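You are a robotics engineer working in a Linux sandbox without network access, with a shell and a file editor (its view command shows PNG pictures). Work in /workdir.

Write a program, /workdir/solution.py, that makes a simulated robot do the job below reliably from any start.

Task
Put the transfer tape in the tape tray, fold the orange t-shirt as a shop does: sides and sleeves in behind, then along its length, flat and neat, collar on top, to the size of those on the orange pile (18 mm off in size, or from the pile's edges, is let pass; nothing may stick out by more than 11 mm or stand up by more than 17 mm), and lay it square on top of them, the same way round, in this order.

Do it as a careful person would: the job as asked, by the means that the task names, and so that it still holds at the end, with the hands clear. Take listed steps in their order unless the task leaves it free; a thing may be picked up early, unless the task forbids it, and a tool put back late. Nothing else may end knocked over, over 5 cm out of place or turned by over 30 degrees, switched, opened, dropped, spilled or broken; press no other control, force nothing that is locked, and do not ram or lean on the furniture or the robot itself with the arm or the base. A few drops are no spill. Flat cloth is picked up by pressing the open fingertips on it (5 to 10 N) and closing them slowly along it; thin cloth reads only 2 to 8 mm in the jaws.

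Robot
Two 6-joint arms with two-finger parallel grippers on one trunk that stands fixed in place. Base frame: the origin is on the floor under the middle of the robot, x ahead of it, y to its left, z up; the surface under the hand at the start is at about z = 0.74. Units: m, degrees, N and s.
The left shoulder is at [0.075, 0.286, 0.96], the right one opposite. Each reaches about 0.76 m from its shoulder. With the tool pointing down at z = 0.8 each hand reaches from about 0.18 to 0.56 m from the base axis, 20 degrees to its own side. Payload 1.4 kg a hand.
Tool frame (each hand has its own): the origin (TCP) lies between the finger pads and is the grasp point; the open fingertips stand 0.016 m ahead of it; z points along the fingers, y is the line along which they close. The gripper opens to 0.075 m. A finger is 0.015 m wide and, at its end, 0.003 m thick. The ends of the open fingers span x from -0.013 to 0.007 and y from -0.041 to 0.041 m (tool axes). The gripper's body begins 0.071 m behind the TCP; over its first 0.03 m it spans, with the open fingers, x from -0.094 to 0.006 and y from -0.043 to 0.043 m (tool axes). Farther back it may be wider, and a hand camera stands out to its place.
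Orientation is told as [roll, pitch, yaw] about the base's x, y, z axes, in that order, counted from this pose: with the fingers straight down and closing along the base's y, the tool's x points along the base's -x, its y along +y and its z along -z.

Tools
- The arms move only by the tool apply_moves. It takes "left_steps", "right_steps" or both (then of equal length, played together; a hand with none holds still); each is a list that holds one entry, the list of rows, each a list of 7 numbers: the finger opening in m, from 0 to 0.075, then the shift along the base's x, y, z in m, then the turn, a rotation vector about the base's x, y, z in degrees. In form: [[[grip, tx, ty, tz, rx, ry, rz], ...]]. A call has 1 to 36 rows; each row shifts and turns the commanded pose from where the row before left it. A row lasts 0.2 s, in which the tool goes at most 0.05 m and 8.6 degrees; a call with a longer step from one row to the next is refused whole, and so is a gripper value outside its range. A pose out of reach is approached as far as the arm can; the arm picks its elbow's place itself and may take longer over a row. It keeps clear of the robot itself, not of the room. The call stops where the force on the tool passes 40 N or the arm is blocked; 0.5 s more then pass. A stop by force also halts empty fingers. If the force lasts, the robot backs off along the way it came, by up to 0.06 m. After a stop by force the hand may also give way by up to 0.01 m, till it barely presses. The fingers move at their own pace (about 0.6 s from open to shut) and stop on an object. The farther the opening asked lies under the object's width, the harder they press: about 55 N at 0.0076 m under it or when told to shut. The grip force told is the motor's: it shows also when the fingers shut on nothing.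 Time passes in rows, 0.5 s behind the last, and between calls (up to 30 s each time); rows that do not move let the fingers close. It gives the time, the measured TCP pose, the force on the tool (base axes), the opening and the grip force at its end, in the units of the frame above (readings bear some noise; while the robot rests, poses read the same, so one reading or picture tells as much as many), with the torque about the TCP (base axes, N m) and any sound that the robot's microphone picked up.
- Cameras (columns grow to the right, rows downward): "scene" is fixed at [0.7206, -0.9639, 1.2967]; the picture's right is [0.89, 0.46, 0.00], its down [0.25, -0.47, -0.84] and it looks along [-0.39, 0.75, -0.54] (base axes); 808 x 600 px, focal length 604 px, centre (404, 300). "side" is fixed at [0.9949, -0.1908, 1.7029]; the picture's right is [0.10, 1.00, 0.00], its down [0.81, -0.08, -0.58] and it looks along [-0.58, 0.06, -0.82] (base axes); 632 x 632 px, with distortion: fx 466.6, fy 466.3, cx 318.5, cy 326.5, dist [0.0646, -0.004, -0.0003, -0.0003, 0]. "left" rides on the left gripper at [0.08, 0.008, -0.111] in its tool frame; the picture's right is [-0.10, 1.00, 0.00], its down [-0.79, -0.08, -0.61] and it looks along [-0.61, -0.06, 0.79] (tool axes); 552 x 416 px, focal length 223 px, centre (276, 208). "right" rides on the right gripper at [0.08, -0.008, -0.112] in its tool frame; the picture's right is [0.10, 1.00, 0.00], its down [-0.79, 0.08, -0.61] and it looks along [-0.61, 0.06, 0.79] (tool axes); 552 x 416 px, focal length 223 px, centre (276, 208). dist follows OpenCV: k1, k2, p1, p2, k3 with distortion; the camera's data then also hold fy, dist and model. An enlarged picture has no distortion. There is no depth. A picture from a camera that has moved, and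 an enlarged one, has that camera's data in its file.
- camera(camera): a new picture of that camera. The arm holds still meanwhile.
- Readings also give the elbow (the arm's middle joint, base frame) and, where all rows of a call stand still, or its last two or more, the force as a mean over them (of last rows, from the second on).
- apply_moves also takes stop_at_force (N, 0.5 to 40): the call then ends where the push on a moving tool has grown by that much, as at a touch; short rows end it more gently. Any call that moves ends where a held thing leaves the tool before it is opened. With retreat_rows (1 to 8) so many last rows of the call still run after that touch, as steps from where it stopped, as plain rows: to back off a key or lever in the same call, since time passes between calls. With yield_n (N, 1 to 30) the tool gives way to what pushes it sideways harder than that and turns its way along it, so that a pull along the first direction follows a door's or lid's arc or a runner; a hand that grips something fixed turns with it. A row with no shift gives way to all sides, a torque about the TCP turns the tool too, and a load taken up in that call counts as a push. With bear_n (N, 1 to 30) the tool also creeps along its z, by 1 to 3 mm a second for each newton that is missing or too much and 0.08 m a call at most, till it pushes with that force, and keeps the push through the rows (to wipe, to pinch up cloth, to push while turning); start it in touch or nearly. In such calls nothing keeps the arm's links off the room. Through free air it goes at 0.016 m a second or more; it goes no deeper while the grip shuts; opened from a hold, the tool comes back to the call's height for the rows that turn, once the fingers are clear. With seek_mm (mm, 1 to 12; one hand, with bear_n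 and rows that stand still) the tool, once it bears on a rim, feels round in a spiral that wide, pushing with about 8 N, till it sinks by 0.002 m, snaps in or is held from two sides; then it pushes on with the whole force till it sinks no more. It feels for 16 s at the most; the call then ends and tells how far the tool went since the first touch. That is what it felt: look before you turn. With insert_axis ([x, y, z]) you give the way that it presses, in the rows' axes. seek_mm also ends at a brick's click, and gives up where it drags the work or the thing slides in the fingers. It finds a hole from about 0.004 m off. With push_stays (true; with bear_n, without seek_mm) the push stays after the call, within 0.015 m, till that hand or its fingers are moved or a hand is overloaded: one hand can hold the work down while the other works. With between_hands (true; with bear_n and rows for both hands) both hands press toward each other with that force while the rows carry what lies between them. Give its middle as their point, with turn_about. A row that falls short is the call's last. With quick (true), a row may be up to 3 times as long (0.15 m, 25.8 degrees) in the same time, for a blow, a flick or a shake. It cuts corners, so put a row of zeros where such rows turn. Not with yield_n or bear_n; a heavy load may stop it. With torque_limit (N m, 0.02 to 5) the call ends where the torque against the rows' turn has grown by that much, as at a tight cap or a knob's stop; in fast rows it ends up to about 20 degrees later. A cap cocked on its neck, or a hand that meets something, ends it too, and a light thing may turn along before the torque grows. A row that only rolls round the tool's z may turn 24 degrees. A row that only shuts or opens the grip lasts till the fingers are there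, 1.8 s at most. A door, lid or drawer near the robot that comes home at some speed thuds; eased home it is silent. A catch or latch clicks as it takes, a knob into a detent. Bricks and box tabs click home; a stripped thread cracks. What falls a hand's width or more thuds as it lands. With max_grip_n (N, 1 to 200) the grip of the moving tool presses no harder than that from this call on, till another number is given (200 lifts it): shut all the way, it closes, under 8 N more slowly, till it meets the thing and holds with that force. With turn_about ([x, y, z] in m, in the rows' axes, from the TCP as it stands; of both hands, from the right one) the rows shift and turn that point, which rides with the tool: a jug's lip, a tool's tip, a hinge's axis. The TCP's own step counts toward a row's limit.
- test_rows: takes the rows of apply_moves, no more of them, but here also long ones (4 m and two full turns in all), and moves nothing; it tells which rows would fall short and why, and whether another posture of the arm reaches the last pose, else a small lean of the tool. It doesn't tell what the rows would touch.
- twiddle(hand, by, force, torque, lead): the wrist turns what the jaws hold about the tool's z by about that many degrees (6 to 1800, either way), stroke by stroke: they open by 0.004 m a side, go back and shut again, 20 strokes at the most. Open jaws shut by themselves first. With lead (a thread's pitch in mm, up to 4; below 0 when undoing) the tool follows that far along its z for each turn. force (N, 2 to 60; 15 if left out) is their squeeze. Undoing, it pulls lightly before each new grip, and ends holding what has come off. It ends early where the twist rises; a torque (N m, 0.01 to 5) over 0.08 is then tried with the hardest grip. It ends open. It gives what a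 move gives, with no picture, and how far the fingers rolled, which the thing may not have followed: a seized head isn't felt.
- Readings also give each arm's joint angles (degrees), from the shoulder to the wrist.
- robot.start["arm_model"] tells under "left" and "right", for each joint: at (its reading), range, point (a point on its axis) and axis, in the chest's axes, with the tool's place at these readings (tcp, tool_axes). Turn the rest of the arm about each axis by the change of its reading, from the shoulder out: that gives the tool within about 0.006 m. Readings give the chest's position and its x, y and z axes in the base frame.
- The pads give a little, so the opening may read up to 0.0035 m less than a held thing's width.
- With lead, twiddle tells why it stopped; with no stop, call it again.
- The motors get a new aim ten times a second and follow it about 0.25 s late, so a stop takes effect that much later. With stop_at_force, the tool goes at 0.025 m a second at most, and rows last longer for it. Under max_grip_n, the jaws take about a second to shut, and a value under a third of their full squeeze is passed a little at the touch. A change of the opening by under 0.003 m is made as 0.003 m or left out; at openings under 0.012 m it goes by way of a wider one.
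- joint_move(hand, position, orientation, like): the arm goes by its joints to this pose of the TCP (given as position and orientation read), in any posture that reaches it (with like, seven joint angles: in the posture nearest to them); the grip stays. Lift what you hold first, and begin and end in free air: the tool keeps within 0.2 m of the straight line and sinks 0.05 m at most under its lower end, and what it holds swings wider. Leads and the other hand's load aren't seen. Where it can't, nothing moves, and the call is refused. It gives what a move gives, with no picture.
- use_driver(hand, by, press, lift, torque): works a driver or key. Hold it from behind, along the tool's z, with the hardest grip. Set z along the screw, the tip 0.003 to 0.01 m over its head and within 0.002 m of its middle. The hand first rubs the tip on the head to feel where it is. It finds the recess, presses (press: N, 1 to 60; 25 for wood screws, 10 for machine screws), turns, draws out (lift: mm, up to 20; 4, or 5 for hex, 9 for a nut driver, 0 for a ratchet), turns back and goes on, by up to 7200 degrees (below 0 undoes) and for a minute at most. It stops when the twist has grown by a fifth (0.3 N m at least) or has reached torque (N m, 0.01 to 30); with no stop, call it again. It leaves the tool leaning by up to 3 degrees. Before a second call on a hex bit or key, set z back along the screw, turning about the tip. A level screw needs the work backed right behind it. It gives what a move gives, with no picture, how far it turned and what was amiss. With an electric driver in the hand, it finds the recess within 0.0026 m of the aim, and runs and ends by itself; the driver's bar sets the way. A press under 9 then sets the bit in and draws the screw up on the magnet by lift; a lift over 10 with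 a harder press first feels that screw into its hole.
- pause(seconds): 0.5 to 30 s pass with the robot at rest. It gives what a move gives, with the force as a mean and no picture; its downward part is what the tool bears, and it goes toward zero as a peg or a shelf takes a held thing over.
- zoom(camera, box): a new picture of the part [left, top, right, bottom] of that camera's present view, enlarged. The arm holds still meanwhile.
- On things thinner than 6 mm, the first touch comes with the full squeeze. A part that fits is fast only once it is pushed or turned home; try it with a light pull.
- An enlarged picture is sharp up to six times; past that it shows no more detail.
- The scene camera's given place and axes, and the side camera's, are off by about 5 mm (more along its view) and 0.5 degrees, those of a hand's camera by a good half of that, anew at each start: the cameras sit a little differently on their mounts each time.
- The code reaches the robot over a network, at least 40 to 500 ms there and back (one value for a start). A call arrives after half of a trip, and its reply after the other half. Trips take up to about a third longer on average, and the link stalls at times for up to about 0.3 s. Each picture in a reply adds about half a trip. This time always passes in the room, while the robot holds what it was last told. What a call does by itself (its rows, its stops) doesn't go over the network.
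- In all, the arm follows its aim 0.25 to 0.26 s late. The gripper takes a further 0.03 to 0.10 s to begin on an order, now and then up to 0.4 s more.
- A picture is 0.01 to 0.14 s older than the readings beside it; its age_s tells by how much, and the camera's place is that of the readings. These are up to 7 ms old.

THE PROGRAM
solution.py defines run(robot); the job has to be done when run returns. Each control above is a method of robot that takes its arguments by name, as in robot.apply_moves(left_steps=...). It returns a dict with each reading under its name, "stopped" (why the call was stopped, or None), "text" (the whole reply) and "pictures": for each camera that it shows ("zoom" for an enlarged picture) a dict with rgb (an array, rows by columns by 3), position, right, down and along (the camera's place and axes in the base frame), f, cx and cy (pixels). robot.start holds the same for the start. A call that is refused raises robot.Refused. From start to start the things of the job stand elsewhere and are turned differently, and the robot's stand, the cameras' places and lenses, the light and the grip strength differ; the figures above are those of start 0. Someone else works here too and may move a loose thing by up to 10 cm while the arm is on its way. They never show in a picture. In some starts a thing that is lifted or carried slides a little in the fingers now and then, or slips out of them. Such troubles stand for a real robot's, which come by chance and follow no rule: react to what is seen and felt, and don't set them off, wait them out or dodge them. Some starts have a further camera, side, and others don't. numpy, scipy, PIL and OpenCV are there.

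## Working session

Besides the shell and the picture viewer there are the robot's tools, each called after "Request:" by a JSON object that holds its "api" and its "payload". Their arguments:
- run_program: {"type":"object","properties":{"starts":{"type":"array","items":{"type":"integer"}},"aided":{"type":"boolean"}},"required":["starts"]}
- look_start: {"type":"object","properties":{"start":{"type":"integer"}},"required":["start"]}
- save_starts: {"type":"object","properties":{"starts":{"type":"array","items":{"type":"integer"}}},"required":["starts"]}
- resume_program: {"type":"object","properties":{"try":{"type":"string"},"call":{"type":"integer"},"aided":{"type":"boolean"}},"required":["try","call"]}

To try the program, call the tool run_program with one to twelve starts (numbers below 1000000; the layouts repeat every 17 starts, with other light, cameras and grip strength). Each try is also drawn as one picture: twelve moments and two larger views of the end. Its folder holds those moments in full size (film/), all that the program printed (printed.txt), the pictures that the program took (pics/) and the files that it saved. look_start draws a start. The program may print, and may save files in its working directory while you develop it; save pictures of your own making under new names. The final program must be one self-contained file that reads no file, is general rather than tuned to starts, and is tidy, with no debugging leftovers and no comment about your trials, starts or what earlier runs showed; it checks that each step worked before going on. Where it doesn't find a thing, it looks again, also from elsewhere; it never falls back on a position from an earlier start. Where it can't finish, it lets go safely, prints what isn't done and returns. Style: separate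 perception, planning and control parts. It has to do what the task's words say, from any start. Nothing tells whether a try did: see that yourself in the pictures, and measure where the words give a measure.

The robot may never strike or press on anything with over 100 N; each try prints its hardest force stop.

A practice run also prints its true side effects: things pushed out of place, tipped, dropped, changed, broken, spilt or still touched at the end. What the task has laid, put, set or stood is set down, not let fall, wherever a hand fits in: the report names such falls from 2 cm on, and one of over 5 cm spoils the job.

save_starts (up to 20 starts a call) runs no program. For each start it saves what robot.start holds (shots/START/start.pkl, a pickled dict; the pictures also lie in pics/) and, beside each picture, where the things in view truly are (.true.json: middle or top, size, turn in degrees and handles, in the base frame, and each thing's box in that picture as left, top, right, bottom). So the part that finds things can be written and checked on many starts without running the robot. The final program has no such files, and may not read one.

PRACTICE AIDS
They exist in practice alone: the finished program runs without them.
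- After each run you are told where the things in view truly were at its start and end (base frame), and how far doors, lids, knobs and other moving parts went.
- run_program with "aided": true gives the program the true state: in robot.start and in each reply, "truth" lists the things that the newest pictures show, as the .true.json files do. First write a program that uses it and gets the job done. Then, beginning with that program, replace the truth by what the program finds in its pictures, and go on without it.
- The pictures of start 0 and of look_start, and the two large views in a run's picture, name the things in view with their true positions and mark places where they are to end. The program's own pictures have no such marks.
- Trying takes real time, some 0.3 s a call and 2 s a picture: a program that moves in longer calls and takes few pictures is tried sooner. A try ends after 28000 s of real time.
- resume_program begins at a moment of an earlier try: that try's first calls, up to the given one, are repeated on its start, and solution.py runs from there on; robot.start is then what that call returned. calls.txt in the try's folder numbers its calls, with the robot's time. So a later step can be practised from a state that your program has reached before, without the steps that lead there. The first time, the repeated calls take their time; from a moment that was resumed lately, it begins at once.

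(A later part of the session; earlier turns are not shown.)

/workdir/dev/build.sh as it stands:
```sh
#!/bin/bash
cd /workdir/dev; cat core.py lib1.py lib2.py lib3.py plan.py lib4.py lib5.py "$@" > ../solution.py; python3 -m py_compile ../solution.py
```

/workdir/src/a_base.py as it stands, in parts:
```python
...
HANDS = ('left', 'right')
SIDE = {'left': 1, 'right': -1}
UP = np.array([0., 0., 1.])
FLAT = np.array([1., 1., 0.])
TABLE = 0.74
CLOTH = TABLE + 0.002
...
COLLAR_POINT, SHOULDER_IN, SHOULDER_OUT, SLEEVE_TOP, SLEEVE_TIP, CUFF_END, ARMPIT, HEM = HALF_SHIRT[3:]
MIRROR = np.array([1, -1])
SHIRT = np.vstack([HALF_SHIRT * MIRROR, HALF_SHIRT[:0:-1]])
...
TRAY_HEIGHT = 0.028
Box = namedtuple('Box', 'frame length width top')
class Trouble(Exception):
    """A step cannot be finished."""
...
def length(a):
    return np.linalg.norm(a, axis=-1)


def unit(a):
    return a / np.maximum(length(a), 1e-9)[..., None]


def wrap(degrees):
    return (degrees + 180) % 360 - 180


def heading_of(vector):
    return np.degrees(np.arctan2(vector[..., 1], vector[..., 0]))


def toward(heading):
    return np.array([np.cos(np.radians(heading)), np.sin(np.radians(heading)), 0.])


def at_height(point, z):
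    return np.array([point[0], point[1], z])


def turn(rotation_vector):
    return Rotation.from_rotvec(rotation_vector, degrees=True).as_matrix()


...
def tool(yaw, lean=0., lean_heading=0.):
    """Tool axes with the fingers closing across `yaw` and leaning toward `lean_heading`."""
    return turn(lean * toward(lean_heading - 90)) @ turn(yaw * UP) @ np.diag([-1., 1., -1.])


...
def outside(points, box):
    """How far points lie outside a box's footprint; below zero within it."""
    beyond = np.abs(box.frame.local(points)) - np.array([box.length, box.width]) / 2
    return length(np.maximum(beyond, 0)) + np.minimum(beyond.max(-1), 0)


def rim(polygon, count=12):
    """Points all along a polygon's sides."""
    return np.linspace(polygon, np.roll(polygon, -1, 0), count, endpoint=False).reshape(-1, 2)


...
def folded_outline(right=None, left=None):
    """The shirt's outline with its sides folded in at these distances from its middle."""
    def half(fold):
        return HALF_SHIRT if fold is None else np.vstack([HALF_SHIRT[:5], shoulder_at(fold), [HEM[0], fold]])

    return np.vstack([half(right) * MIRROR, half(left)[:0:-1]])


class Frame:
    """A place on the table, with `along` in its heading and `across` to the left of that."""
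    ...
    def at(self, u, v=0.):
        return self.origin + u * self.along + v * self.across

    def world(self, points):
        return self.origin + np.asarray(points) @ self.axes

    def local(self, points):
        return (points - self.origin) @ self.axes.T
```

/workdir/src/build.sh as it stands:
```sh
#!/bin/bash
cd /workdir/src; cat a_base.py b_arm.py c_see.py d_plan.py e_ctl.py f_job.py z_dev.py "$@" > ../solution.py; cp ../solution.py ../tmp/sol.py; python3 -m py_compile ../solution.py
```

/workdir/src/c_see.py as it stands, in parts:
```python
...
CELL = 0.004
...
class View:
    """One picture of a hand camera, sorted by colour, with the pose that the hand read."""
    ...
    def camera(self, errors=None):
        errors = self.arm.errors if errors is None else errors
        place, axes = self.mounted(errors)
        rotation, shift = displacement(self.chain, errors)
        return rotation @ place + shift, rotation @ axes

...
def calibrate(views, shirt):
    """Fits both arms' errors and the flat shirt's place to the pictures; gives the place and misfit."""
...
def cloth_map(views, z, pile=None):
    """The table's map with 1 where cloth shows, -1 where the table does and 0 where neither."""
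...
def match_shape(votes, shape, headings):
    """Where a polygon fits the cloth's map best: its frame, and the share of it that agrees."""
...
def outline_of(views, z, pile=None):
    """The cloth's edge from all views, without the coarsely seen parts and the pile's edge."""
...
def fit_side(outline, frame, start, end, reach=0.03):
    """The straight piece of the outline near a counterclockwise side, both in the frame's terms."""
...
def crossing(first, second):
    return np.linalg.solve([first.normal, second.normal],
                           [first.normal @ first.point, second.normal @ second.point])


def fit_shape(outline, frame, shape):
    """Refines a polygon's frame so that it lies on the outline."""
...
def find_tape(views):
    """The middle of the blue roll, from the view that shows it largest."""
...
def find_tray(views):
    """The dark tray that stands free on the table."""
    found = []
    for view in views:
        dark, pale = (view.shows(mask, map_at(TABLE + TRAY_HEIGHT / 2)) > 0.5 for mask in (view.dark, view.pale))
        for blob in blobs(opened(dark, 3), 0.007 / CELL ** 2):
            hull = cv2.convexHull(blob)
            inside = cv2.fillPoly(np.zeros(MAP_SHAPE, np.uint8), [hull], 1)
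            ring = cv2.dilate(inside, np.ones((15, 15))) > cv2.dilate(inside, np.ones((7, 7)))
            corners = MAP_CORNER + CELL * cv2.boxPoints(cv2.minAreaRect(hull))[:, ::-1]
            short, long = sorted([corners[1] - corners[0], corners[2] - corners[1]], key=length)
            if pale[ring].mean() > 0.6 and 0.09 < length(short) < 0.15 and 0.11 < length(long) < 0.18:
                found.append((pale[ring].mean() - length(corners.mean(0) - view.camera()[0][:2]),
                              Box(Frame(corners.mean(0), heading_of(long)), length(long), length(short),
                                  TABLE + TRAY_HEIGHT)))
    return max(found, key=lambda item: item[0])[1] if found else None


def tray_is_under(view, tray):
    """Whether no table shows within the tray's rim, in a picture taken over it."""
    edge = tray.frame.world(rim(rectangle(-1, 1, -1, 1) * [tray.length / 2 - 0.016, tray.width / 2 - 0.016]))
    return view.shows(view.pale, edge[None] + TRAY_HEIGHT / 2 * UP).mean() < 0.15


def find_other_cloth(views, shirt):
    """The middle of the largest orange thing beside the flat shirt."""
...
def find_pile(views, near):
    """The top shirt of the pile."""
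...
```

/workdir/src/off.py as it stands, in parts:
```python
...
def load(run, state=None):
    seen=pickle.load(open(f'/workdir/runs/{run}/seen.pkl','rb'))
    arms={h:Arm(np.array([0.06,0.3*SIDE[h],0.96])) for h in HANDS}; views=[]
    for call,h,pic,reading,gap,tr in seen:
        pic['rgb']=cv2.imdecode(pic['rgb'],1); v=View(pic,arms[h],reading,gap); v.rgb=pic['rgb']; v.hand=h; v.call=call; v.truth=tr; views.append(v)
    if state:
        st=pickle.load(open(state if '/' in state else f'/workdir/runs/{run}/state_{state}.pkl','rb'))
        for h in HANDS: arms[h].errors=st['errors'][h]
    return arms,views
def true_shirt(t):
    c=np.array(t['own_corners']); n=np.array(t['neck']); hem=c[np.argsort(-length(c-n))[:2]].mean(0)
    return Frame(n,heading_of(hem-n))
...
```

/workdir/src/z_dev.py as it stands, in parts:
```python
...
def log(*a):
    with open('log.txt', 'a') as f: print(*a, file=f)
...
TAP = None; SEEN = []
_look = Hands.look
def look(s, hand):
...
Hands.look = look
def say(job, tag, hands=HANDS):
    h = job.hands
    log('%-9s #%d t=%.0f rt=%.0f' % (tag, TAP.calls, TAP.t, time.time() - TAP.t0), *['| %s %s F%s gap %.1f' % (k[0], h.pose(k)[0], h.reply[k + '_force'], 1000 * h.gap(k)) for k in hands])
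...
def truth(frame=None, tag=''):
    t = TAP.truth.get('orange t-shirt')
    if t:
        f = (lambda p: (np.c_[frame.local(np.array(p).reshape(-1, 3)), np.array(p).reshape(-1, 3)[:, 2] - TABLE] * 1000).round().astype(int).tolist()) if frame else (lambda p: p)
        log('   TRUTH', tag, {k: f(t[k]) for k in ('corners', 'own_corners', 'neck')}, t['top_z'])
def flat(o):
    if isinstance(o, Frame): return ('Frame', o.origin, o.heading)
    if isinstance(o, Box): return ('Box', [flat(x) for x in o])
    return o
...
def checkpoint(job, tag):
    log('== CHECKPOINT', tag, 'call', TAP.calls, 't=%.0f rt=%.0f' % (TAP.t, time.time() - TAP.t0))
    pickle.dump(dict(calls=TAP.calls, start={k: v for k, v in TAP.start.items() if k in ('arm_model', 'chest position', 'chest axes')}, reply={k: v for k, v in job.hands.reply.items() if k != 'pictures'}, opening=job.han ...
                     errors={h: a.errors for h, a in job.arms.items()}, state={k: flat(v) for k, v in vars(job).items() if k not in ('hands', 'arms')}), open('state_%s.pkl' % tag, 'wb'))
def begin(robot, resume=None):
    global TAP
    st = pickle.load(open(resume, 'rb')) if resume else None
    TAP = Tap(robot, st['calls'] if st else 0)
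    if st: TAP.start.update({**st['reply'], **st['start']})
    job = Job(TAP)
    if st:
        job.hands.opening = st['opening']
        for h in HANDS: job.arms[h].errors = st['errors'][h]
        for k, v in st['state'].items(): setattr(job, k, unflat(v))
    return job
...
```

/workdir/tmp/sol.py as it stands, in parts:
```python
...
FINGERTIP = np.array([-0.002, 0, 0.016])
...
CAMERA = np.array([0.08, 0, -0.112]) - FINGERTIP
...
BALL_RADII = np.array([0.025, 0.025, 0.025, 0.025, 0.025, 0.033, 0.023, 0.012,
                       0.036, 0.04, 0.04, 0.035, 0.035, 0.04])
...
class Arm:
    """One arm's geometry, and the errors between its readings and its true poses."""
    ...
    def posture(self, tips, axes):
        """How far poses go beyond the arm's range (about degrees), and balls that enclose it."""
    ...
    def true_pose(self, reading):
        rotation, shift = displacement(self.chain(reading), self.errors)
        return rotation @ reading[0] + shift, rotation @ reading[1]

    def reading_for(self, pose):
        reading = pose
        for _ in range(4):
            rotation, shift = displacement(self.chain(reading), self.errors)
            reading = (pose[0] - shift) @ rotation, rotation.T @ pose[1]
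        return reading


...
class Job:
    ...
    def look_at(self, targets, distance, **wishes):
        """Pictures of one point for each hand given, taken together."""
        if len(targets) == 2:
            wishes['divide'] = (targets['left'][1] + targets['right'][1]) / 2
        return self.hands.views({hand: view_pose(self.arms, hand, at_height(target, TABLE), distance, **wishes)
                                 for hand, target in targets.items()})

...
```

```bash
cd /workdir/src; python3 - <<'EOF'
s=open('c_see.py').read()
i=s.index("            if pale[ring].mean() > 0.6"); j=s.index("def tray_is_under")
s=s[:i]+'''            filled = cv2.contourArea(blob) * CELL ** 2 / (length(short) * length(long))
            if pale[ring].mean() > 0.6 and filled > 0.8 and 0.1 < length(short) < 0.14 and 0.115 < length(long) < 0.16:
                found.append((length(corners.mean(0) - view.camera()[0][:2]),
                              Box(Frame(corners.mean(0), heading_of(long)), length(long), length(short),
                                  TABLE + TRAY_HEIGHT)))
    return min(found, key=lambda item: item[0])[1] if found else None


'''+s[j:]
open('c_see.py','w').write(s)
EOF
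cat > d_plan.py <<'EOF'
# ---------------------------------------------------------------- planning

MOUNTING_PLATE = (np.array([0, 0, 0.885]), np.array([0.155, 0.45, 0.035]))
FAR_EDGE = 0.735
LINE_OF_SIGHT = unit(np.array([-0.3, 0, 1]))
HANDOVER = np.array([0.42, 0, CLOTH])
CARRY_HEIGHT = 0.04
SHIRT_MIDDLE = 0.23


def raised(pose, height):
    return pose[0] + height * UP, pose[1]


def step_of(paths, index):
    return {hand: path[index] for hand, path in paths.items()}


def frames_between(start, pivot, place, heading, count=10):
    """The frames of cloth that is turned about a point of its axis while this moves to a place."""
    return [Frame(Frame(start.at(pivot) + share * (2 - share) * (place - start.at(pivot)), angle).at(-pivot), angle)
            for share in np.linspace(0, 1, count) for angle in [start.heading + share * wrap(heading - start.heading)]]


class Planner:
    """Finds poses and paths within the arms' range and clear of the robot, the pile and the tray."""

    def __init__(self, arms):
        self.arms = arms
        self.pile = self.tray = None

    def boxes(self):
        return [box for box in (self.pile, self.tray) if box]

    def faults(self, tips, axes):
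        """For each step of a path, how far it leaves the arms' range or comes too near to something."""
        found, balls = [], {}
        for hand in tips:
            beyond, balls[hand] = self.arms[hand].posture(tips[hand], axes[hand])
            x, z = balls[hand][..., 0], balls[hand][..., 2]
            plate = length(np.maximum(np.abs(balls[hand] - MOUNTING_PLATE[0]) - MOUNTING_PLATE[1], 0))
            column = length(np.maximum(np.abs(balls[hand] - self.arms[hand].base) - 0.04 * UP, 0))
            room = np.min([z - TABLE] + [np.hypot(np.maximum(outside(balls[hand], box), 0), np.maximum(z - box.top, 0))
                                         for box in self.boxes()], 0)
            found += [beyond, 500 * (BALL_RADII + 0.014 - plate), 500 * (BALL_RADII + 0.07 - column)[:, :10],
                      500 * (BALL_RADII + 0.008 - room)[:, 1:], 500 * (BALL_RADII + x - FAR_EDGE)]
        if len(tips) == 2:
            gaps = length(balls['left'][:, :, None] - balls['right'][:, None]) - BALL_RADII[:, None] - BALL_RADII
            found.append(500 * (0.02 - gaps.min(2)))
        return np.maximum(np.hstack(found), 0)

    def worst_faults(self, hand, tips, axes):
        return self.faults({hand: tips}, {hand: axes}).max(1)

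    def eased(self, paths, level=(), fixed=()):
        """Leans and turns the tools as little as it takes to make the fingertips' paths possible.

        At the steps in `level` both fingertips of a hand stay equally high; those in `fixed` stay as they are.
        """
        hands = list(paths)
        count = len(paths[hands[0]])
        tips = {hand: np.array([tip for tip, _ in paths[hand]]) for hand in hands}
        wanted = {hand: np.array([axes for _, axes in paths[hand]]) for hand in hands}
        levelled, free = np.zeros((count, 1)), np.ones((count, 1))
        levelled[list(level)], free[list(fixed)] = 40, 0

        def turned(changes):
            return {hand: turn(change * FLAT) @ turn(change * UP) @ wanted[hand]
                    for hand, change in zip(hands, np.hsplit(changes * free, len(hands)))}

        def costs(x):
            changes = x.reshape(count, -1)
            axes = turned(changes)
            return np.hstack([levelled * np.array([axes[hand][:, 2, 1] for hand in hands]).T,
                              changes * np.tile([1, 1, 2.5], len(hands)) / 30,
                              np.diff(changes * free, axis=0, prepend=(changes * free)[:1]) / 15,
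                              self.faults(tips, axes)]).ravel()

        x = np.zeros(count * 3 * len(hands))
        if self.faults(tips, wanted).max() > 0:
            block = np.ones((len(costs(x)) // count, 3 * len(hands)))
            x = least_squares(costs, x, jac_sparsity=kron(diags([1., 1.], [0, -1], (count, count)), block),
                              x_scale=10., ftol=1e-4, max_nfev=150).x
        axes = turned(x.reshape(count, -1))
        self.last = (self.faults(tips, axes).max(), np.abs(x.reshape(count, -1)).max(0).round())  # DEV
        return {hand: list(zip(tips[hand], axes[hand])) for hand in hands}

    def swing(self, starts, goals, clearance, count=7):
        """Ways through free air round the arms' bases, at least at the given height between their ends."""
        def polar(base, tip, axes):
            azimuth = heading_of(tip - base)
            lean = unit(np.cross(axes[:, 2], UP)) * np.degrees(np.arccos(np.clip(-axes[2, 2], -1, 1)))
            twist = wrap(heading_of(-(turn(-lean) @ axes)[:, 0]) - azimuth)
            return np.r_[length((tip - base) * FLAT), azimuth, max(tip[2], clearance), twist, lean]

        paths = {}
        for hand, goal in goals.items():
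            base, paths[hand] = self.arms[hand].base, [starts[hand]]
            for reach, azimuth, z, twist, *lean in np.linspace(polar(base, *starts[hand]), polar(base, *goal), count):
                tip = base + reach * toward(azimuth)
                z = max([z] + [box.top + 0.016 for box in self.boxes() if outside(tip, box) < 0.06])
                paths[hand].append((at_height(tip, z), turn(lean) @ tool(azimuth + twist)))
            paths[hand].append(goal)
        return {hand: path[1:] for hand, path in self.eased(paths, fixed=[0, -1]).items()}

    def rest_pose(self, hand):
        return at_height(self.arms[hand].base + [0.28, 0.06 * SIDE[hand], 0], 0.9), tool(-50 * SIDE[hand])

    def view_pose(self, hand, target, distance, twist=0., slant=(0., 0.), divide=None, floor=0.83):
        """A pose from which the camera sees the target, on the hand's own side of y = divide.

        The twist of the tool and the slant of the look (outward, inward to the other arm) are wishes,
        counted from the arm's line and mirrored for the right hand.
        """
        arm, side = self.arms[hand], SIDE[hand]
        azimuth = heading_of(target - arm.base)
        out, left = toward(azimuth), toward(azimuth + 90)
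        twists, outward, leftward, scales = np.array(list(product(
            range(-105, 106, 15), range(-21, 57, 7), range(-30, 31, 10), (1, 0.85, 0.7)))).T
        axes = turn(leftward[:, None] * out - outward[:, None] * left) @ turn(twists[:, None] * UP) @ tool(azimuth)
        sight = axes @ LINE_OF_SIGHT
        tips = target - distance * scales[:, None] * sight - axes @ CAMERA
        wished = turn(-side * slant[1] * out - slant[0] * left) @ -UP
        cost = (np.abs(twists - side * twist) / 60 + 4 * length(sight - wished) + 4 * (1 - scales)
                + 5 * self.worst_faults(hand, tips, axes) + 500 * np.maximum(floor - tips[:, 2], 0))
        if divide is not None:
            over = side * (divide - arm.posture(tips, axes)[1][..., 1]) + BALL_RADII + 0.015
            cost += 500 * np.maximum(over.max(1), 0)
        return tips[cost.argmin()], axes[cost.argmin()]

    def roll_grips(self, hand, places):
        """Poses that hold the roll at the places, all with the least lean that reaches them, or None."""
        twists, options = np.arange(-100, 101, 10), []
        for lean in range(0, 57, 4):
            poses, total = [], lean / 20
            for place in places:
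                yaws = heading_of(place - self.arms[hand].base) + twists
                axes = np.array([tool(yaw, lean, yaw) for yaw in yaws])
                tips = place + (0.006 + lean / 20000) * UP + 0.008 * axes[..., 2] * FLAT
                fingers = tips + np.array([-0.045, 0.045])[:, None, None] * axes[..., 1]
                cost = np.abs(twists) / 90 + 500 * np.maximum(0.012 - outside(fingers, self.pile).min(0), 0)
                cost += sum(5 * self.worst_faults(hand, tips + rise * UP, axes) for rise in (0, CARRY_HEIGHT))
                poses.append((tips[cost.argmin()], axes[cost.argmin()]))
                total += cost.min()
            options.append((total, poses))
        total, poses = min(options, key=lambda option: option[0])
        return poses if total < 12 else None

    def crowding(self, frames, outline):
        """How much cloth that passes through the frames would rub on the pile or the tray, or leave the table."""
        points = np.array([frame.world(rim(outline)) for frame in frames])
        room = np.min([outside(points, box) for box in self.boxes()] + [FAR_EDGE - points[..., 0]], 0).min(1)
        return (np.maximum(0.03 - room, 0) ** 2).sum() / 0.01 ** 2

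    def slide(self, frames, contacts):
        """Paths of fingertips that bear on the cloth at (u, v, yaw) while it passes through the frames."""
        return self.eased({hand: [(frame.at(u, v), tool(frame.heading + yaw)) for frame in frames]
                           for hand, (u, v, yaw) in contacts.items()}, level=range(len(frames)))

    def spin(self, shirt):
        """Turns the flat shirt to lie across the robot's front, collar to the right."""
        options = [frames_between(shirt, SHIRT_MIDDLE, np.array([0.4, y, CLOTH]), 96)
                   for y in np.arange(-0.14, 0.15, 0.01)]
        frames = min(options, key=lambda frames: self.crowding(frames + 3 * frames[-1:], SHIRT)
                     + 20 * abs(frames[-1].at(SHIRT_MIDDLE)[1]))
        return self.slide(frames, {'left': (0.36, 0.125, -35), 'right': (0.075, -0.15, -65)}), frames[-1]

    def flip(self, shirt, fold):
        """Lifts the shirt by the line of its far fold and lays it face down, that fold next to the robot."""
        laid = Frame([0.205 + fold, shirt.at(SHIRT_MIDDLE)[1] - SHIRT_MIDDLE], 90)
        paths = {}
        for hand, u in (('left', 0.45), ('right', 0.06)):
            start, end = shirt.at(u, -fold - 0.013), laid.at(u + 0.004 * SIDE[hand], fold)
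            top = np.array([0.62, end[1], CLOTH + 0.385])
            tips = [start + share * (top - start) * [share, share, 1] for share in (0, 0.08, 0.3, 0.55, 0.8, 1)]
            tips += [end + 0.01 * UP + share * (top - end - 0.01 * UP) for share in (0.85, 0.65, 0.45, 0.27, 0.12, 0)]
            yaws = np.interp(range(12), [0, 5], [shirt.heading - 90, 0]) - 90 * SIDE[hand]
            leans = np.interp(range(12), [7, 11], [0, 20])
            paths[hand] = [(tip, tool(yaw, lean, 180)) for tip, yaw, lean in zip(tips, yaws, leans)]
        return self.eased(paths, level=[0]), laid

    def fold_over(self, fold, grips, width):
        """Arches from the points gripped over a line that lies `width` beyond the fold (a frame along it)."""
        paths = {}
        for hand, start in grips.items():
            radius = -fold.local(start)[1] - width - 0.0075
            paths[hand] = [(start + radius * (1 - np.cos(angle)) * fold.across
                            + (0.55 * radius * np.sin(angle) + 0.018 * min(1, angle)) * UP,
                            tool(fold.heading - 90 - 90 * SIDE[hand]))
                           for angle in np.radians([0, 25, 60, 90, 120, 150, 180])]
        return self.eased(paths, level=[0])


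EOF
cat > e_ctl.py <<'EOF'
# ---------------------------------------------------------------- control

ROW_TIME = 0.2
WIDE_OPEN = 0.075
DOWNWARD = [0, 0, -1]
FREE_HEIGHT = TABLE + 0.1


class Hands:
    """Moves both hands in true poses, and takes their pictures."""

    def __init__(self, robot):
        self.robot, self.reply = robot, robot.start
        chest, axes = np.array(robot.start['chest position']), np.array(robot.start['chest axes'])
        self.arms = {}
        for hand in HANDS:
            joints = np.array(robot.start['arm_model'][hand]['point']) @ axes + chest
            self.arms[hand] = Arm(at_height(joints[0], joints[1][2]))
        self.planner = Planner(self.arms)
        self.opening = dict.fromkeys(HANDS, WIDE_OPEN)

    def reading(self, hand):
        axes = Rotation.from_euler('xyz', self.reply[hand + '_orientation'], degrees=True).as_matrix() @ tool(0)
        return np.array(self.reply[hand + '_position']) + axes @ FINGERTIP, axes

    def pose(self, hand):
        return self.arms[hand].true_pose(self.reading(hand))

    def gap(self, hand):
        return self.reply[hand + '_finger_gap']

    def look(self, hands):
        """A picture of each hand's camera, once the arms have come to rest."""
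        for _ in range(4):
            before = [self.reading(hand)[0] for hand in hands]
            self.reply = self.robot.pause(seconds=0.5)
            if length(np.array([self.reading(hand)[0] for hand in hands]) - before).max() < 0.001:
                break
        return [View(self.picture(hand), self.arms[hand], self.reading(hand), self.gap(hand)) for hand in hands]

    def picture(self, hand):
        return self.robot.camera(camera=hand)['pictures'][hand]

    def send(self, rows, **options):
        for first in range(0, max(map(len, rows.values())), 36):
            steps = {hand + '_steps': [np.array(part[first:first + 36], float).tolist()] for hand, part in rows.items()}
            self.reply = self.robot.apply_moves(**steps, **options)
            if self.reply['stopped']:
                break
        self.opening.update({hand: part[-1][0] for hand, part in rows.items()})

    def grip(self, hands, *openings, **options):
        self.send({hand: [[opening] + [0] * 6 for opening in openings] for hand in hands}, **options)

    def follow(self, paths, speed, opening=None, since=None, **options):
        """Goes through the poses, from where the hands are or by the steps from the poses in `since`."""
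        aims = {hand: [self.arms[hand].reading_for(since[hand]) if since else self.reading(hand)]
                + [self.arms[hand].reading_for(pose) for pose in path] for hand, path in paths.items()}
        places = {hand: np.array([tip - axes @ FINGERTIP for tip, axes in aim]) for hand, aim in aims.items()}
        turns = {hand: Rotation.from_matrix([axes for _, axes in aim]) for hand, aim in aims.items()}
        times = np.max([np.maximum(length(np.diff(places[hand], axis=0)) / speed,
                                   np.degrees((turns[hand][1:] * turns[hand][:-1].inv()).magnitude()) / 42)
                        for hand in paths], 0)
        clock = np.r_[0, np.cumsum(times + 1e-6)]
        ticks = np.linspace(0, clock[-1], int(np.ceil(clock[-1] / ROW_TIME)) + 1)
        rows = {}
        for hand in paths:
            shifts = np.diff([np.interp(ticks, clock, line) for line in places[hand].T]).T
            tools = Slerp(clock, turns[hand])(ticks)
            rows[hand] = np.c_[np.full(len(shifts), self.opening[hand] if opening is None else opening),
                               shifts, (tools[1:] * tools[:-1].inv()).as_rotvec(degrees=True)]
        self.send(rows, **options)

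    def off(self, goals):
        return max(length(self.pose(hand)[0] - goal[0]) for hand, goal in goals.items())

    def settle(self, goals, tolerance=0.002):
        """Makes up for what the soft joints fall short of a pose."""
        for _ in range(3):
            if self.off(goals) < tolerance:
                return
            self.follow({hand: [goal] for hand, goal in goals.items()}, 0.08)
        if self.off(goals) > 0.015:
            raise Trouble('a hand does not get to its place')

    def swing(self, goals, opening=None, clearance=FREE_HEIGHT, speed=0.24):
        self.follow(self.planner.swing({hand: self.pose(hand) for hand in goals}, goals, clearance), speed, opening)
        return self.off(goals) < 0.035

    def rest(self, hands):
        for hand in hands:
            if self.off({hand: self.planner.rest_pose(hand)}) > 0.035:
                self.swing({hand: self.planner.rest_pose(hand)})

    def travel(self, goals, opening, clearance=FREE_HEIGHT):
        """Goes through free air; where that is held up, one hand after the other, by way of their rests."""
        if not self.swing(goals, opening, clearance):
            log('   travel held up', self.off(goals))  # DEV
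            self.rest(HANDS)
            if not all([self.swing({hand: goal}, opening, clearance) for hand, goal in goals.items()]):
                raise Trouble('a hand does not get to its place')

    def hover(self, poses, opening, height=0.03):
        self.travel({hand: raised(pose, height) for hand, pose in poses.items()}, opening)

    def press(self, poses, force):
        """Sets the open fingertips down at the poses and bears on them."""
        self.settle({hand: raised(pose, 0.01) for hand, pose in poses.items()})
        log('   over', *[(1000 * (self.pose(h)[0] - p[0])).round(1) for h, p in poses.items()])  # DEV
        self.send({hand: [[self.opening[hand]] + [0] * 6] * 6 for hand in poses}, bear_n=force, insert_axis=DOWNWARD)
        log('   bear', *[(1000 * (self.pose(h)[0] - p[0])).round(1) for h, p in poses.items()])  # DEV

    def slide(self, paths):
        """Takes the cloth along under the open fingertips."""
        self.press(step_of(paths, 0), 4)
        self.follow(step_of(paths, slice(1, None)), 0.09, since=step_of(paths, 0), bear_n=4, insert_axis=DOWNWARD)
        log('   slid', *[(1000 * (self.pose(h)[0] - p[-1][0])).round(1) for h, p in paths.items()])  # DEV
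        self.withdraw(paths)

    def pinch(self, poses):
        """Pinches up cloth and lifts it a little; tells which hands hold some."""
        self.press(poses, 8)
        openings = [*np.arange(max(self.opening[hand] for hand in poses) - 0.01, 0.0115, -0.01), 0]
        self.send({hand: [[opening, 0, 0, -1e-4, 0, 0, 0] for opening in openings] for hand in poses})
        log('   shut', *[(1000 * (self.pose(h)[0] - p[0])).round(1) for h, p in poses.items()], [self.gap(h) for h in poses])  # DEV
        self.follow({hand: [raised(self.pose(hand), 0.02)] for hand in poses}, 0.1)
        log('   lift', *[(1000 * (self.pose(h)[0] - p[0])).round(1) for h, p in poses.items()], [self.gap(h) for h in poses])  # DEV
        return [hand for hand in poses if self.holds_cloth(hand)]

    def holds_cloth(self, hand):
        return self.gap(hand) > 0.0015

    def holds_roll(self, hand):
        return 0.03 < self.gap(hand) < 0.06

    def withdraw(self, hands, distance=0.045):
        poses = {hand: self.pose(hand) for hand in hands}
        self.follow({hand: [(tip + distance * unit(UP - 2 * axes[:, 2]), axes)] for hand, (tip, axes) in poses.items()}, 0.12)

    def release(self, hands, opening=0.022, **options):
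        self.grip(hands, opening, **options)
        self.withdraw(hands)


EOF
cat > f_job.py <<'EOF'
# ---------------------------------------------------------------- the job

ATTEMPTS = 4
# Looks at the flat shirt: the spot on it, distance, twist of the tool and slant.
SURVEY_LOOKS = (((0.42, 0.13), 0.24, 80, (15, 0)), ((0.40, 0.10), 0.32, 0, (15, 0)),
                ((0.19, 0.20), 0.2, -30, (20, 15)), ((0.12, 0.21), 0.24, -90, (0, 0)),
                ((0.03, 0.09), 0.22, 20, (0, 0)), ((0.13, 0.2), 0.22, 80, (0, -10)),
                ((0.2, 0.08), 0.36, 45, (0, 0)))


class Job:
    def __init__(self, robot):
        self.hands = Hands(robot)
        self.planner = self.hands.planner
        self.shirt = self.tape = None

    def look_at(self, targets, distance, twist=0., slant=(0., 0.), floor=0.83):
        """Pictures of one point for each hand given, taken together."""
        divide = (targets['left'][1] + targets['right'][1]) / 2 if len(targets) == 2 else None
        self.hands.travel({hand: self.planner.view_pose(hand, at_height(target, TABLE), distance, twist, slant, divide, floor)
                           for hand, target in targets.items()}, WIDE_OPEN)
        return self.hands.look(targets)

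    def look_over_table(self, x=0.42, twist=0.):
        return [view for y in (0.45, 0.14)
                for view in self.look_at({hand: (x, SIDE[hand] * y) for hand in HANDS}, 0.42, twist)]

    def search(self, name, find, views=()):
        """Looks for a thing in the views at hand, then all over the table."""
        found = find(views) if views else None
        for x, twist in ((0.42, 0), (0.55, 60), (0.3, -60)):
            if found is None:
                found = find(self.look_over_table(x, twist))
        if found is None:
            raise Trouble(f'the {name} is not to be seen')
        return found

    def survey(self):
        """Finds the shirt, by it the errors of both arms, and then the other things."""
        for attempt in range(ATTEMPTS):
            views = self.look_over_table(0.42 + 0.03 * attempt, 20 * attempt)
            shirt = match_shape(cloth_map(views, CLOTH), SHIRT, range(-180, 180, 4))[0]
            for (u, v), distance, twist, slant in SURVEY_LOOKS:
                spots = sorted([shirt.at(u, v), shirt.at(u, -v)], key=lambda spot: -spot[1])
                views += self.look_at(dict(zip(HANDS, spots)), distance, twist, slant, 0.81)
            self.shirt, misfits = calibrate({'left': views[::2], 'right': views[1::2]}, shirt)
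            log('shirt', self.shirt.origin, self.shirt.heading, np.round(misfits, 1), [a.errors.round(1).tolist() for a in self.hands.arms.values()])  # DEV
            if len(misfits) >= len(views) - 3 and np.percentile(misfits, 80) < 2:
                break
        else:
            raise Trouble('the shirt is not seen lying flat')
        self.planner.tray = self.search('tray', find_tray, views)
        self.tape = self.search('tape', find_tape, views)
        self.measure_pile(self.search('pile', lambda views: find_other_cloth(views, self.shirt), views))

    def measure_pile(self, near):
        for attempt in range(ATTEMPTS):
            views = [view for twist, slant in ((-70, (0, -20)), (0, (0, 0)), (70, (0, 20)))
                     for view in self.look_at({'right': near}, 0.33 + 0.03 * attempt, twist, slant)]
            pile = find_pile(views, near)
            log('pile', pile and (pile.frame.origin, pile.frame.heading, pile[1:]))  # DEV
            if pile:
                self.planner.pile = pile
                return
            near = self.search('pile', lambda views: find_other_cloth(views, self.shirt), views)
        raise Trouble('the pile cannot be measured')

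    # ---- the tape

    def put_tape_away(self):
        """Brings the roll to the tray, by way of the table's middle if no one hand reaches both."""
        for _ in range(2 * ATTEMPTS):
            tray = self.planner.tray
            owner = 'left' if tray.frame.origin[1] > 0 else 'right'
            views = self.look_at({owner: tray.frame.origin}, 0.27)
            tray = self.planner.tray = self.search('tray', find_tray, views)
            if outside(self.tape, tray) < 0:
                self.tape = self.search('tape', find_tape, views)
            log('tape', self.tape, 'tray', tray.frame.origin)  # DEV
            if outside(self.tape, tray) < -0.015:
                return
            grips = self.planner.roll_grips(owner, [self.tape, tray.frame.origin + 0.003 * UP])
            hand = owner if grips else next(hand for hand in HANDS if hand != owner)
            grips = grips or self.planner.roll_grips(hand, [self.tape, HANDOVER])
            if not grips:
                raise Trouble('the tape is out of reach')
            self.hands.rest([other for other in HANDS if other != hand])
            self.tape = self.search('tape', find_tape, self.carry_tape(hand, *grips, tray if hand == owner else None))
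            self.hands.rest([hand] if hand != owner else [])
        raise Trouble('the tape does not get into the tray')

    def carry_tape(self, hand, grip, goal, tray):
        """One try at moving the roll; gives pictures of where the try ended."""
        hands = self.hands
        hands.hover({hand: grip}, WIDE_OPEN, 0.05)
        views = hands.look([hand])
        seen = find_tape(views)
        log('   grip', hand, grip[0], grip[1][:, 2], 'seen', seen)  # DEV
        if seen is None or length((seen - self.tape) * FLAT) > 0.015:
            return views
        grip = grip[0] + (seen - self.tape) * FLAT, grip[1]
        hands.settle({hand: raised(grip, 0.025)})
        hands.settle({hand: grip})
        hands.grip([hand], 0, max_grip_n=15)
        taken = hands.pose(hand)
        log('   taken', taken[0], hands.gap(hand))  # DEV
        if hands.holds_roll(hand):
            goal = raised(goal, taken[0][2] - grip[0][2] + 0.001)
            hands.settle({hand: raised(taken, CARRY_HEIGHT)}, 0.005)
            hands.swing({hand: raised(goal, CARRY_HEIGHT)}, None, TABLE, 0.16)
        if hands.holds_roll(hand):
            hands.settle({hand: raised(goal, CARRY_HEIGHT)}, 0.005)
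            if tray and not tray_is_under(hands.look([hand])[0], tray):
                log('   tray gone')  # DEV
                goal = taken
                hands.swing({hand: raised(goal, CARRY_HEIGHT)}, None, TABLE, 0.16)
            hands.settle({hand: goal}, 0.003)
        log('   down', hands.pose(hand)[0], hands.gap(hand))  # DEV
        hands.release([hand], 0.064, max_grip_n=200)
        return self.look_at({hand: hands.pose(hand)[0]}, 0.24)

    # ---- the shirt

    def see_cloth(self, shape, expected, spots, distance=0.3):
        """Looks at cloth of a known outline near an expected frame; gives its true frame and its edge."""
        views = []
        for twist, slant in ((60, (5, 0)), (-20, (5, 0)), (100, (20, 10)), (20, (25, -10))):
            views += self.look_at({hand: expected.at(*spot) for hand, spot in spots.items()}, distance, twist, slant)
            if len(views) >= 2 * len(spots):
                frame, agreement = match_shape(cloth_map(views, CLOTH, self.planner.pile), shape,
                                               expected.heading + np.arange(-30, 31, 3))
                log('   seen', frame.origin, frame.heading, agreement)  # DEV
                if agreement > 0.6:
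                    outline = outline_of(views, CLOTH + 0.002, self.planner.pile)
                    return fit_shape(outline, frame, shape), outline
        raise Trouble('the shirt does not lie as it should')

    def take(self, plan, opening):
        """Pinches the cloth with both hands where a plan's paths begin, a little deeper after each miss."""
        for attempt in range(ATTEMPTS):
            paths = plan(0.004 * attempt)
            log('   plan', self.planner.last)  # DEV
            self.hands.hover(step_of(paths, 0), opening + 0.004 * attempt)
            if len(self.hands.pinch(step_of(paths, 0))) == len(paths):
                return paths
            self.hands.follow({hand: [raised(path[0], 0.004)] for hand, path in paths.items()}, 0.08)
            self.hands.release(paths)
        raise Trouble('the cloth cannot be pinched up')

    def carry(self, paths, speed):
        self.hands.follow(paths, speed)
        log('   carried', *[(1000 * (self.hands.pose(h)[0] - p[-1][0])).round(1) for h, p in paths.items()], [self.hands.gap(h) for h in paths])  # DEV
        if not all(map(self.hands.holds_cloth, paths)):
            raise Trouble('the cloth slipped from the fingers')
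        if self.hands.off(step_of(paths, -1)) > 0.035:
            self.hands.follow(step_of(paths, slice(-1, None)), speed)

    def turn_across(self):
        """Turns the flat shirt so that both hands reach along one of its sides."""
        spots = {'left': (0.36, 0), 'right': (0.12, 0)}
        for _ in range(ATTEMPTS):
            paths, expected = self.planner.spin(self.shirt)
            log('   spin', self.planner.last, expected.at(SHIRT_MIDDLE))  # DEV
            self.hands.hover(step_of(paths, 0), 0.07)
            self.hands.slide(paths)
            self.shirt = self.see_cloth(SHIRT, expected, spots)[0]
            log('spun', self.shirt.at(SHIRT_MIDDLE), self.shirt.heading)  # DEV
            if abs(wrap(self.shirt.heading - 92)) < 12 and length(self.shirt.at(SHIRT_MIDDLE) - expected.at(SHIRT_MIDDLE)) < 0.035:
                return
        raise Trouble('the shirt does not turn')

    def fold_first_side(self):
        """Lays the shirt face down with one side folded in on its back."""
        fold = self.width / 2
        paths, laid = self.planner.flip(self.shirt, fold)
        self.take(lambda deeper: paths, 0.03)
        self.carry(step_of(paths, slice(1, 6)), 0.18)
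        self.carry(step_of(paths, slice(6, None)), 0.14)
        self.hands.release(HANDS)
        self.shirt = laid

    def fold_second_side(self):
        """Folds the other side in, by the corner of the hem and the tip of the sleeve."""
        half = self.width / 2
        frame, outline = self.see_cloth(folded_outline(left=half), self.shirt, {'left': (0.36, -0.04), 'right': (0.12, -0.08)})
        near = fit_side(outline, frame, (0.45, half), (0.05, half))
        fold = Frame(frame.at(*near.point), frame.heading + heading_of(near.normal) - 90)
        side, hem, cuff, top = (fit_side(outline, frame, start * MIRROR, end * MIRROR) for start, end in (
            (ARMPIT + [0.14, 0], HEM), (HEM, HEM * [1, 0]), (SLEEVE_TIP, CUFF_END), (SHOULDER_OUT, SLEEVE_TOP)))
        hem_corner, sleeve_tip = crossing(side, hem), crossing(cuff, top)
        log('flipped', frame.origin, frame.heading, 'near', near, 'hem', hem_corner, 'sleeve', sleeve_tip)  # DEV
        truth(frame)  # DEV

        def plan(deeper):
            return self.planner.fold_over(fold, {'left': frame.at(*hem_corner + [-0.016 - deeper, 0.014 + deeper]),
                                                 'right': frame.at(*sleeve_tip + [0.004, 0.026 + 1.5 * deeper])}, self.width)

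        paths = self.take(plan, 0.025)
        self.carry(step_of(paths, slice(1, None)), 0.12)
        self.hands.release(HANDS)
        self.shirt = Frame(fold.at(-near.point[0], -half), fold.heading)

    def see_strip(self):
        half = self.width / 2
        frame, outline = self.see_cloth(folded_outline(half, half), self.shirt, {'left': (0.36, 0), 'right': (0.12, 0)})
        left, right = fit_side(outline, frame, (0.46, half), (0.04, half)), fit_side(outline, frame, (0.04, -half), (0.46, -half))
        log('strip', frame.origin, frame.heading, left, right)  # DEV
        truth(frame)  # DEV
        self.shirt = frame

    @property
    def width(self):
        return self.planner.pile.width + 0.004


EOF
python3 - <<'EOF'
s=open('/workdir/src/z_dev.py').read()
i=s.index("_look = Hands.look"); j=s.index("def say(")
s=s[:i]+'''_picture = Hands.picture
def picture(s, hand):
    p = _picture(s, hand)
    SEEN.append((TAP.calls, hand, {**p, 'rgb': cv2.imencode('.png', p['rgb'])[1]}, s.reading(hand), s.gap(hand), dict(TAP.truth), s.arms[hand].errors))
    return p
Hands.picture = picture
'''+s[j:]
s=s.replace("for h, a in job.arms.items()}","for h, a in job.hands.arms.items()}, boxes=[flat(job.planner.pile), flat(job.planner.tray)]").replace("('hands', 'arms')","('hands', 'planner')")
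s=s.replace("for h in HANDS: job.arms[h].errors = st['errors'][h]","for h in HANDS: job.hands.arms[h].errors = st['errors'][h]\n        job.planner.pile, job.planner.tray = map(unflat, st['boxes'])")
open('/workdir/src/z_dev.py','w').write(s)
s=open('/workdir/src/off.py').read()
s=s.replace("for call,h,pic,reading,gap,tr in seen:","for call,h,pic,reading,gap,tr,*e in seen:\n        if e: arms[h].errors=e[0]")
open('/workdir/src/off.py','w').write(s)
EOF
cat > x1.py <<'EOF'
def main(robot):
    job = begin(robot)
    for step in ('survey', 'put_tape_away', 'turn_across', 'fold_first_side', 'fold_second_side', 'see_strip'):
        getattr(job, step)(); checkpoint(job, step)
EOF
./build.sh x1.py
cat > ../tmp/t4.py <<'EOF'
import sys; sys.path.insert(0,'/workdir/src')
from off import *
import json
np.set_printoptions(precision=3,linewidth=250)
def layout(k):
    T={}
    for f in sorted(glob.glob(f'/workdir/shots/{k}/pics/*.true.json')):
        j=json.load(open(f)); j=j if isinstance(j,list) else j.get('things',j)
        for t in j:
            if 'centre' in t and not (t['name'].startswith('folded') and t['centre'][2]<0.76): T[t['name']]=t
    P=Planner({h:Arm(np.array([0.06,0.3*SIDE[h],0.96])) for h in HANDS})
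    t=T['folded orange t-shirt']; P.pile=Box(Frame(t['centre'],t['yaw']+90),0.229,0.208,0.776)
    P.tray=Box(Frame(T['tape tray']['centre'],90),0.13,0.118,0.768)
    return P,true_shirt(T['orange t-shirt']),at_height(T['transfer tape']['centre'],TABLE)
if __name__=='__main__':
  for k in range(17):
    P,sh,tape=layout(k); t0=time.time()
    g=P.roll_grips('right',[tape,HANDOVER]); g2=P.roll_grips('left',[HANDOVER,P.tray.frame.origin+0.003*UP]); g0=P.roll_grips('left',[tape,P.tray.frame.origin])
    d=lambda g:g and [(round(np.degrees(np.arccos(-p[1][2,2]))),round(heading_of(p[1][:,1])-90)) for p in g]
    paths,e=P.spin(sh); a=P.last; fr=Frame(Frame(e.at(.23),92).at(-.23),92)
    paths,laid=P.flip(fr,0.106); b=P.last
    fold=Frame(laid.at(0.25,0.106),90); P.fold_over(fold,{'left':laid.at(0.468,-0.168),'right':laid.at(0.108,-0.26)},0.212); c=P.last
    print(k,d(g),d(g2),g0 and 'LEFT','y0 %.2f yc %.2f crowd %.1f'%(sh.at(.23)[1],e.at(.23)[1],P.crowding([e],SHIRT)),*['%.1f %s'%(x[0],x[1].astype(int)) for x in (a,b,c)],'%.1fs'%(time.time()-t0))
EOF
cd ../tmp; OMP_NUM_THREADS=1 python3 t4.py
```

```text
0 [(28, -24), (28, 40)] [(0, -40), (0, 0)] None y0 -0.09 yc -0.10 crowd 0.0 0.0 [ 8 14  0  4  6  0] 0.1 [17 49  3  3 45  3] 0.0 [0 0 0 6 0 1] 0.7s
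1 [(28, -24), (28, 40)] [(0, -40), (0, 6)] None y0 -0.03 yc -0.05 crowd 0.0 0.0 [ 7 11  0  5  8  0] 0.1 [12 48  3  7 46  3] 0.1 [ 0  0  0 15  1  2] 0.8s
2 [(12, -22), (12, 40)] [(0, -40), (0, 0)] None y0 -0.11 yc -0.08 crowd 0.0 0.0 [13 17  0  4  7  0] 0.1 [15 49  3  4 46  3] 0.1 [ 0  0  0 10  0  0] 0.8s
3 [(4, -14), (4, 40)] [(0, -40), (0, 19)] None y0 0.05 yc 0.03 crowd 0.0 0.0 [ 7  9  0  7 12  0] 0.1 [ 4 46  3 15 49  3] 0.1 [ 0  0  0 26  3  5] 0.7s
4 [(0, 2), (0, 40)] [(8, -40), (8, 6)] None y0 -0.04 yc -0.02 crowd 0.0 0.0 [ 7 11  0  6  9  0] 0.1 [ 9 47  3 10 47  3] 0.1 [ 0  0  0 19  1  3] 1.0s
5 [(28, -4), (28, 40)] [(0, -40), (0, 19)] None y0 0.08 yc 0.00 crowd 0.0 0.0 [ 7 10  0  6 10  0] 0.1 [ 7 46  3 12 48  3] 0.1 [ 0  0  0 22  2  4] 1.0s
6 [(36, -15), (36, 40)] [(8, -40), (8, 0)] None y0 -0.12 yc -0.06 crowd 0.4 0.0 [ 9 15  0  4  7  0] 0.1 [13 48  3  6 46  3] 0.1 [ 0  0  0 13  1  1] 0.8s
7 [(0, -9), (0, 40)] [(0, -40), (0, 0)] None y0 -0.10 yc -0.09 crowd 0.0 0.0 [12 17  0  4  6  0] 0.1 [16 49  3  3 46  3] 0.1 [0 0 0 8 0 0] 1.1sTraceback (most recent call last):
  File "/workdir/tmp/t4.py", line 17, in <module>
    P,sh,tape=layout(k); t0=time.time()
              ~~~~~~^^^
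  File "/workdir/tmp/t4.py", line 13, in layout
    P.tray=Box(Frame(T['tape tray']['centre'],90),0.13,0.118,0.768)
                     ~^^^^^^^^^^^^^
KeyError: 'tape tray'
```

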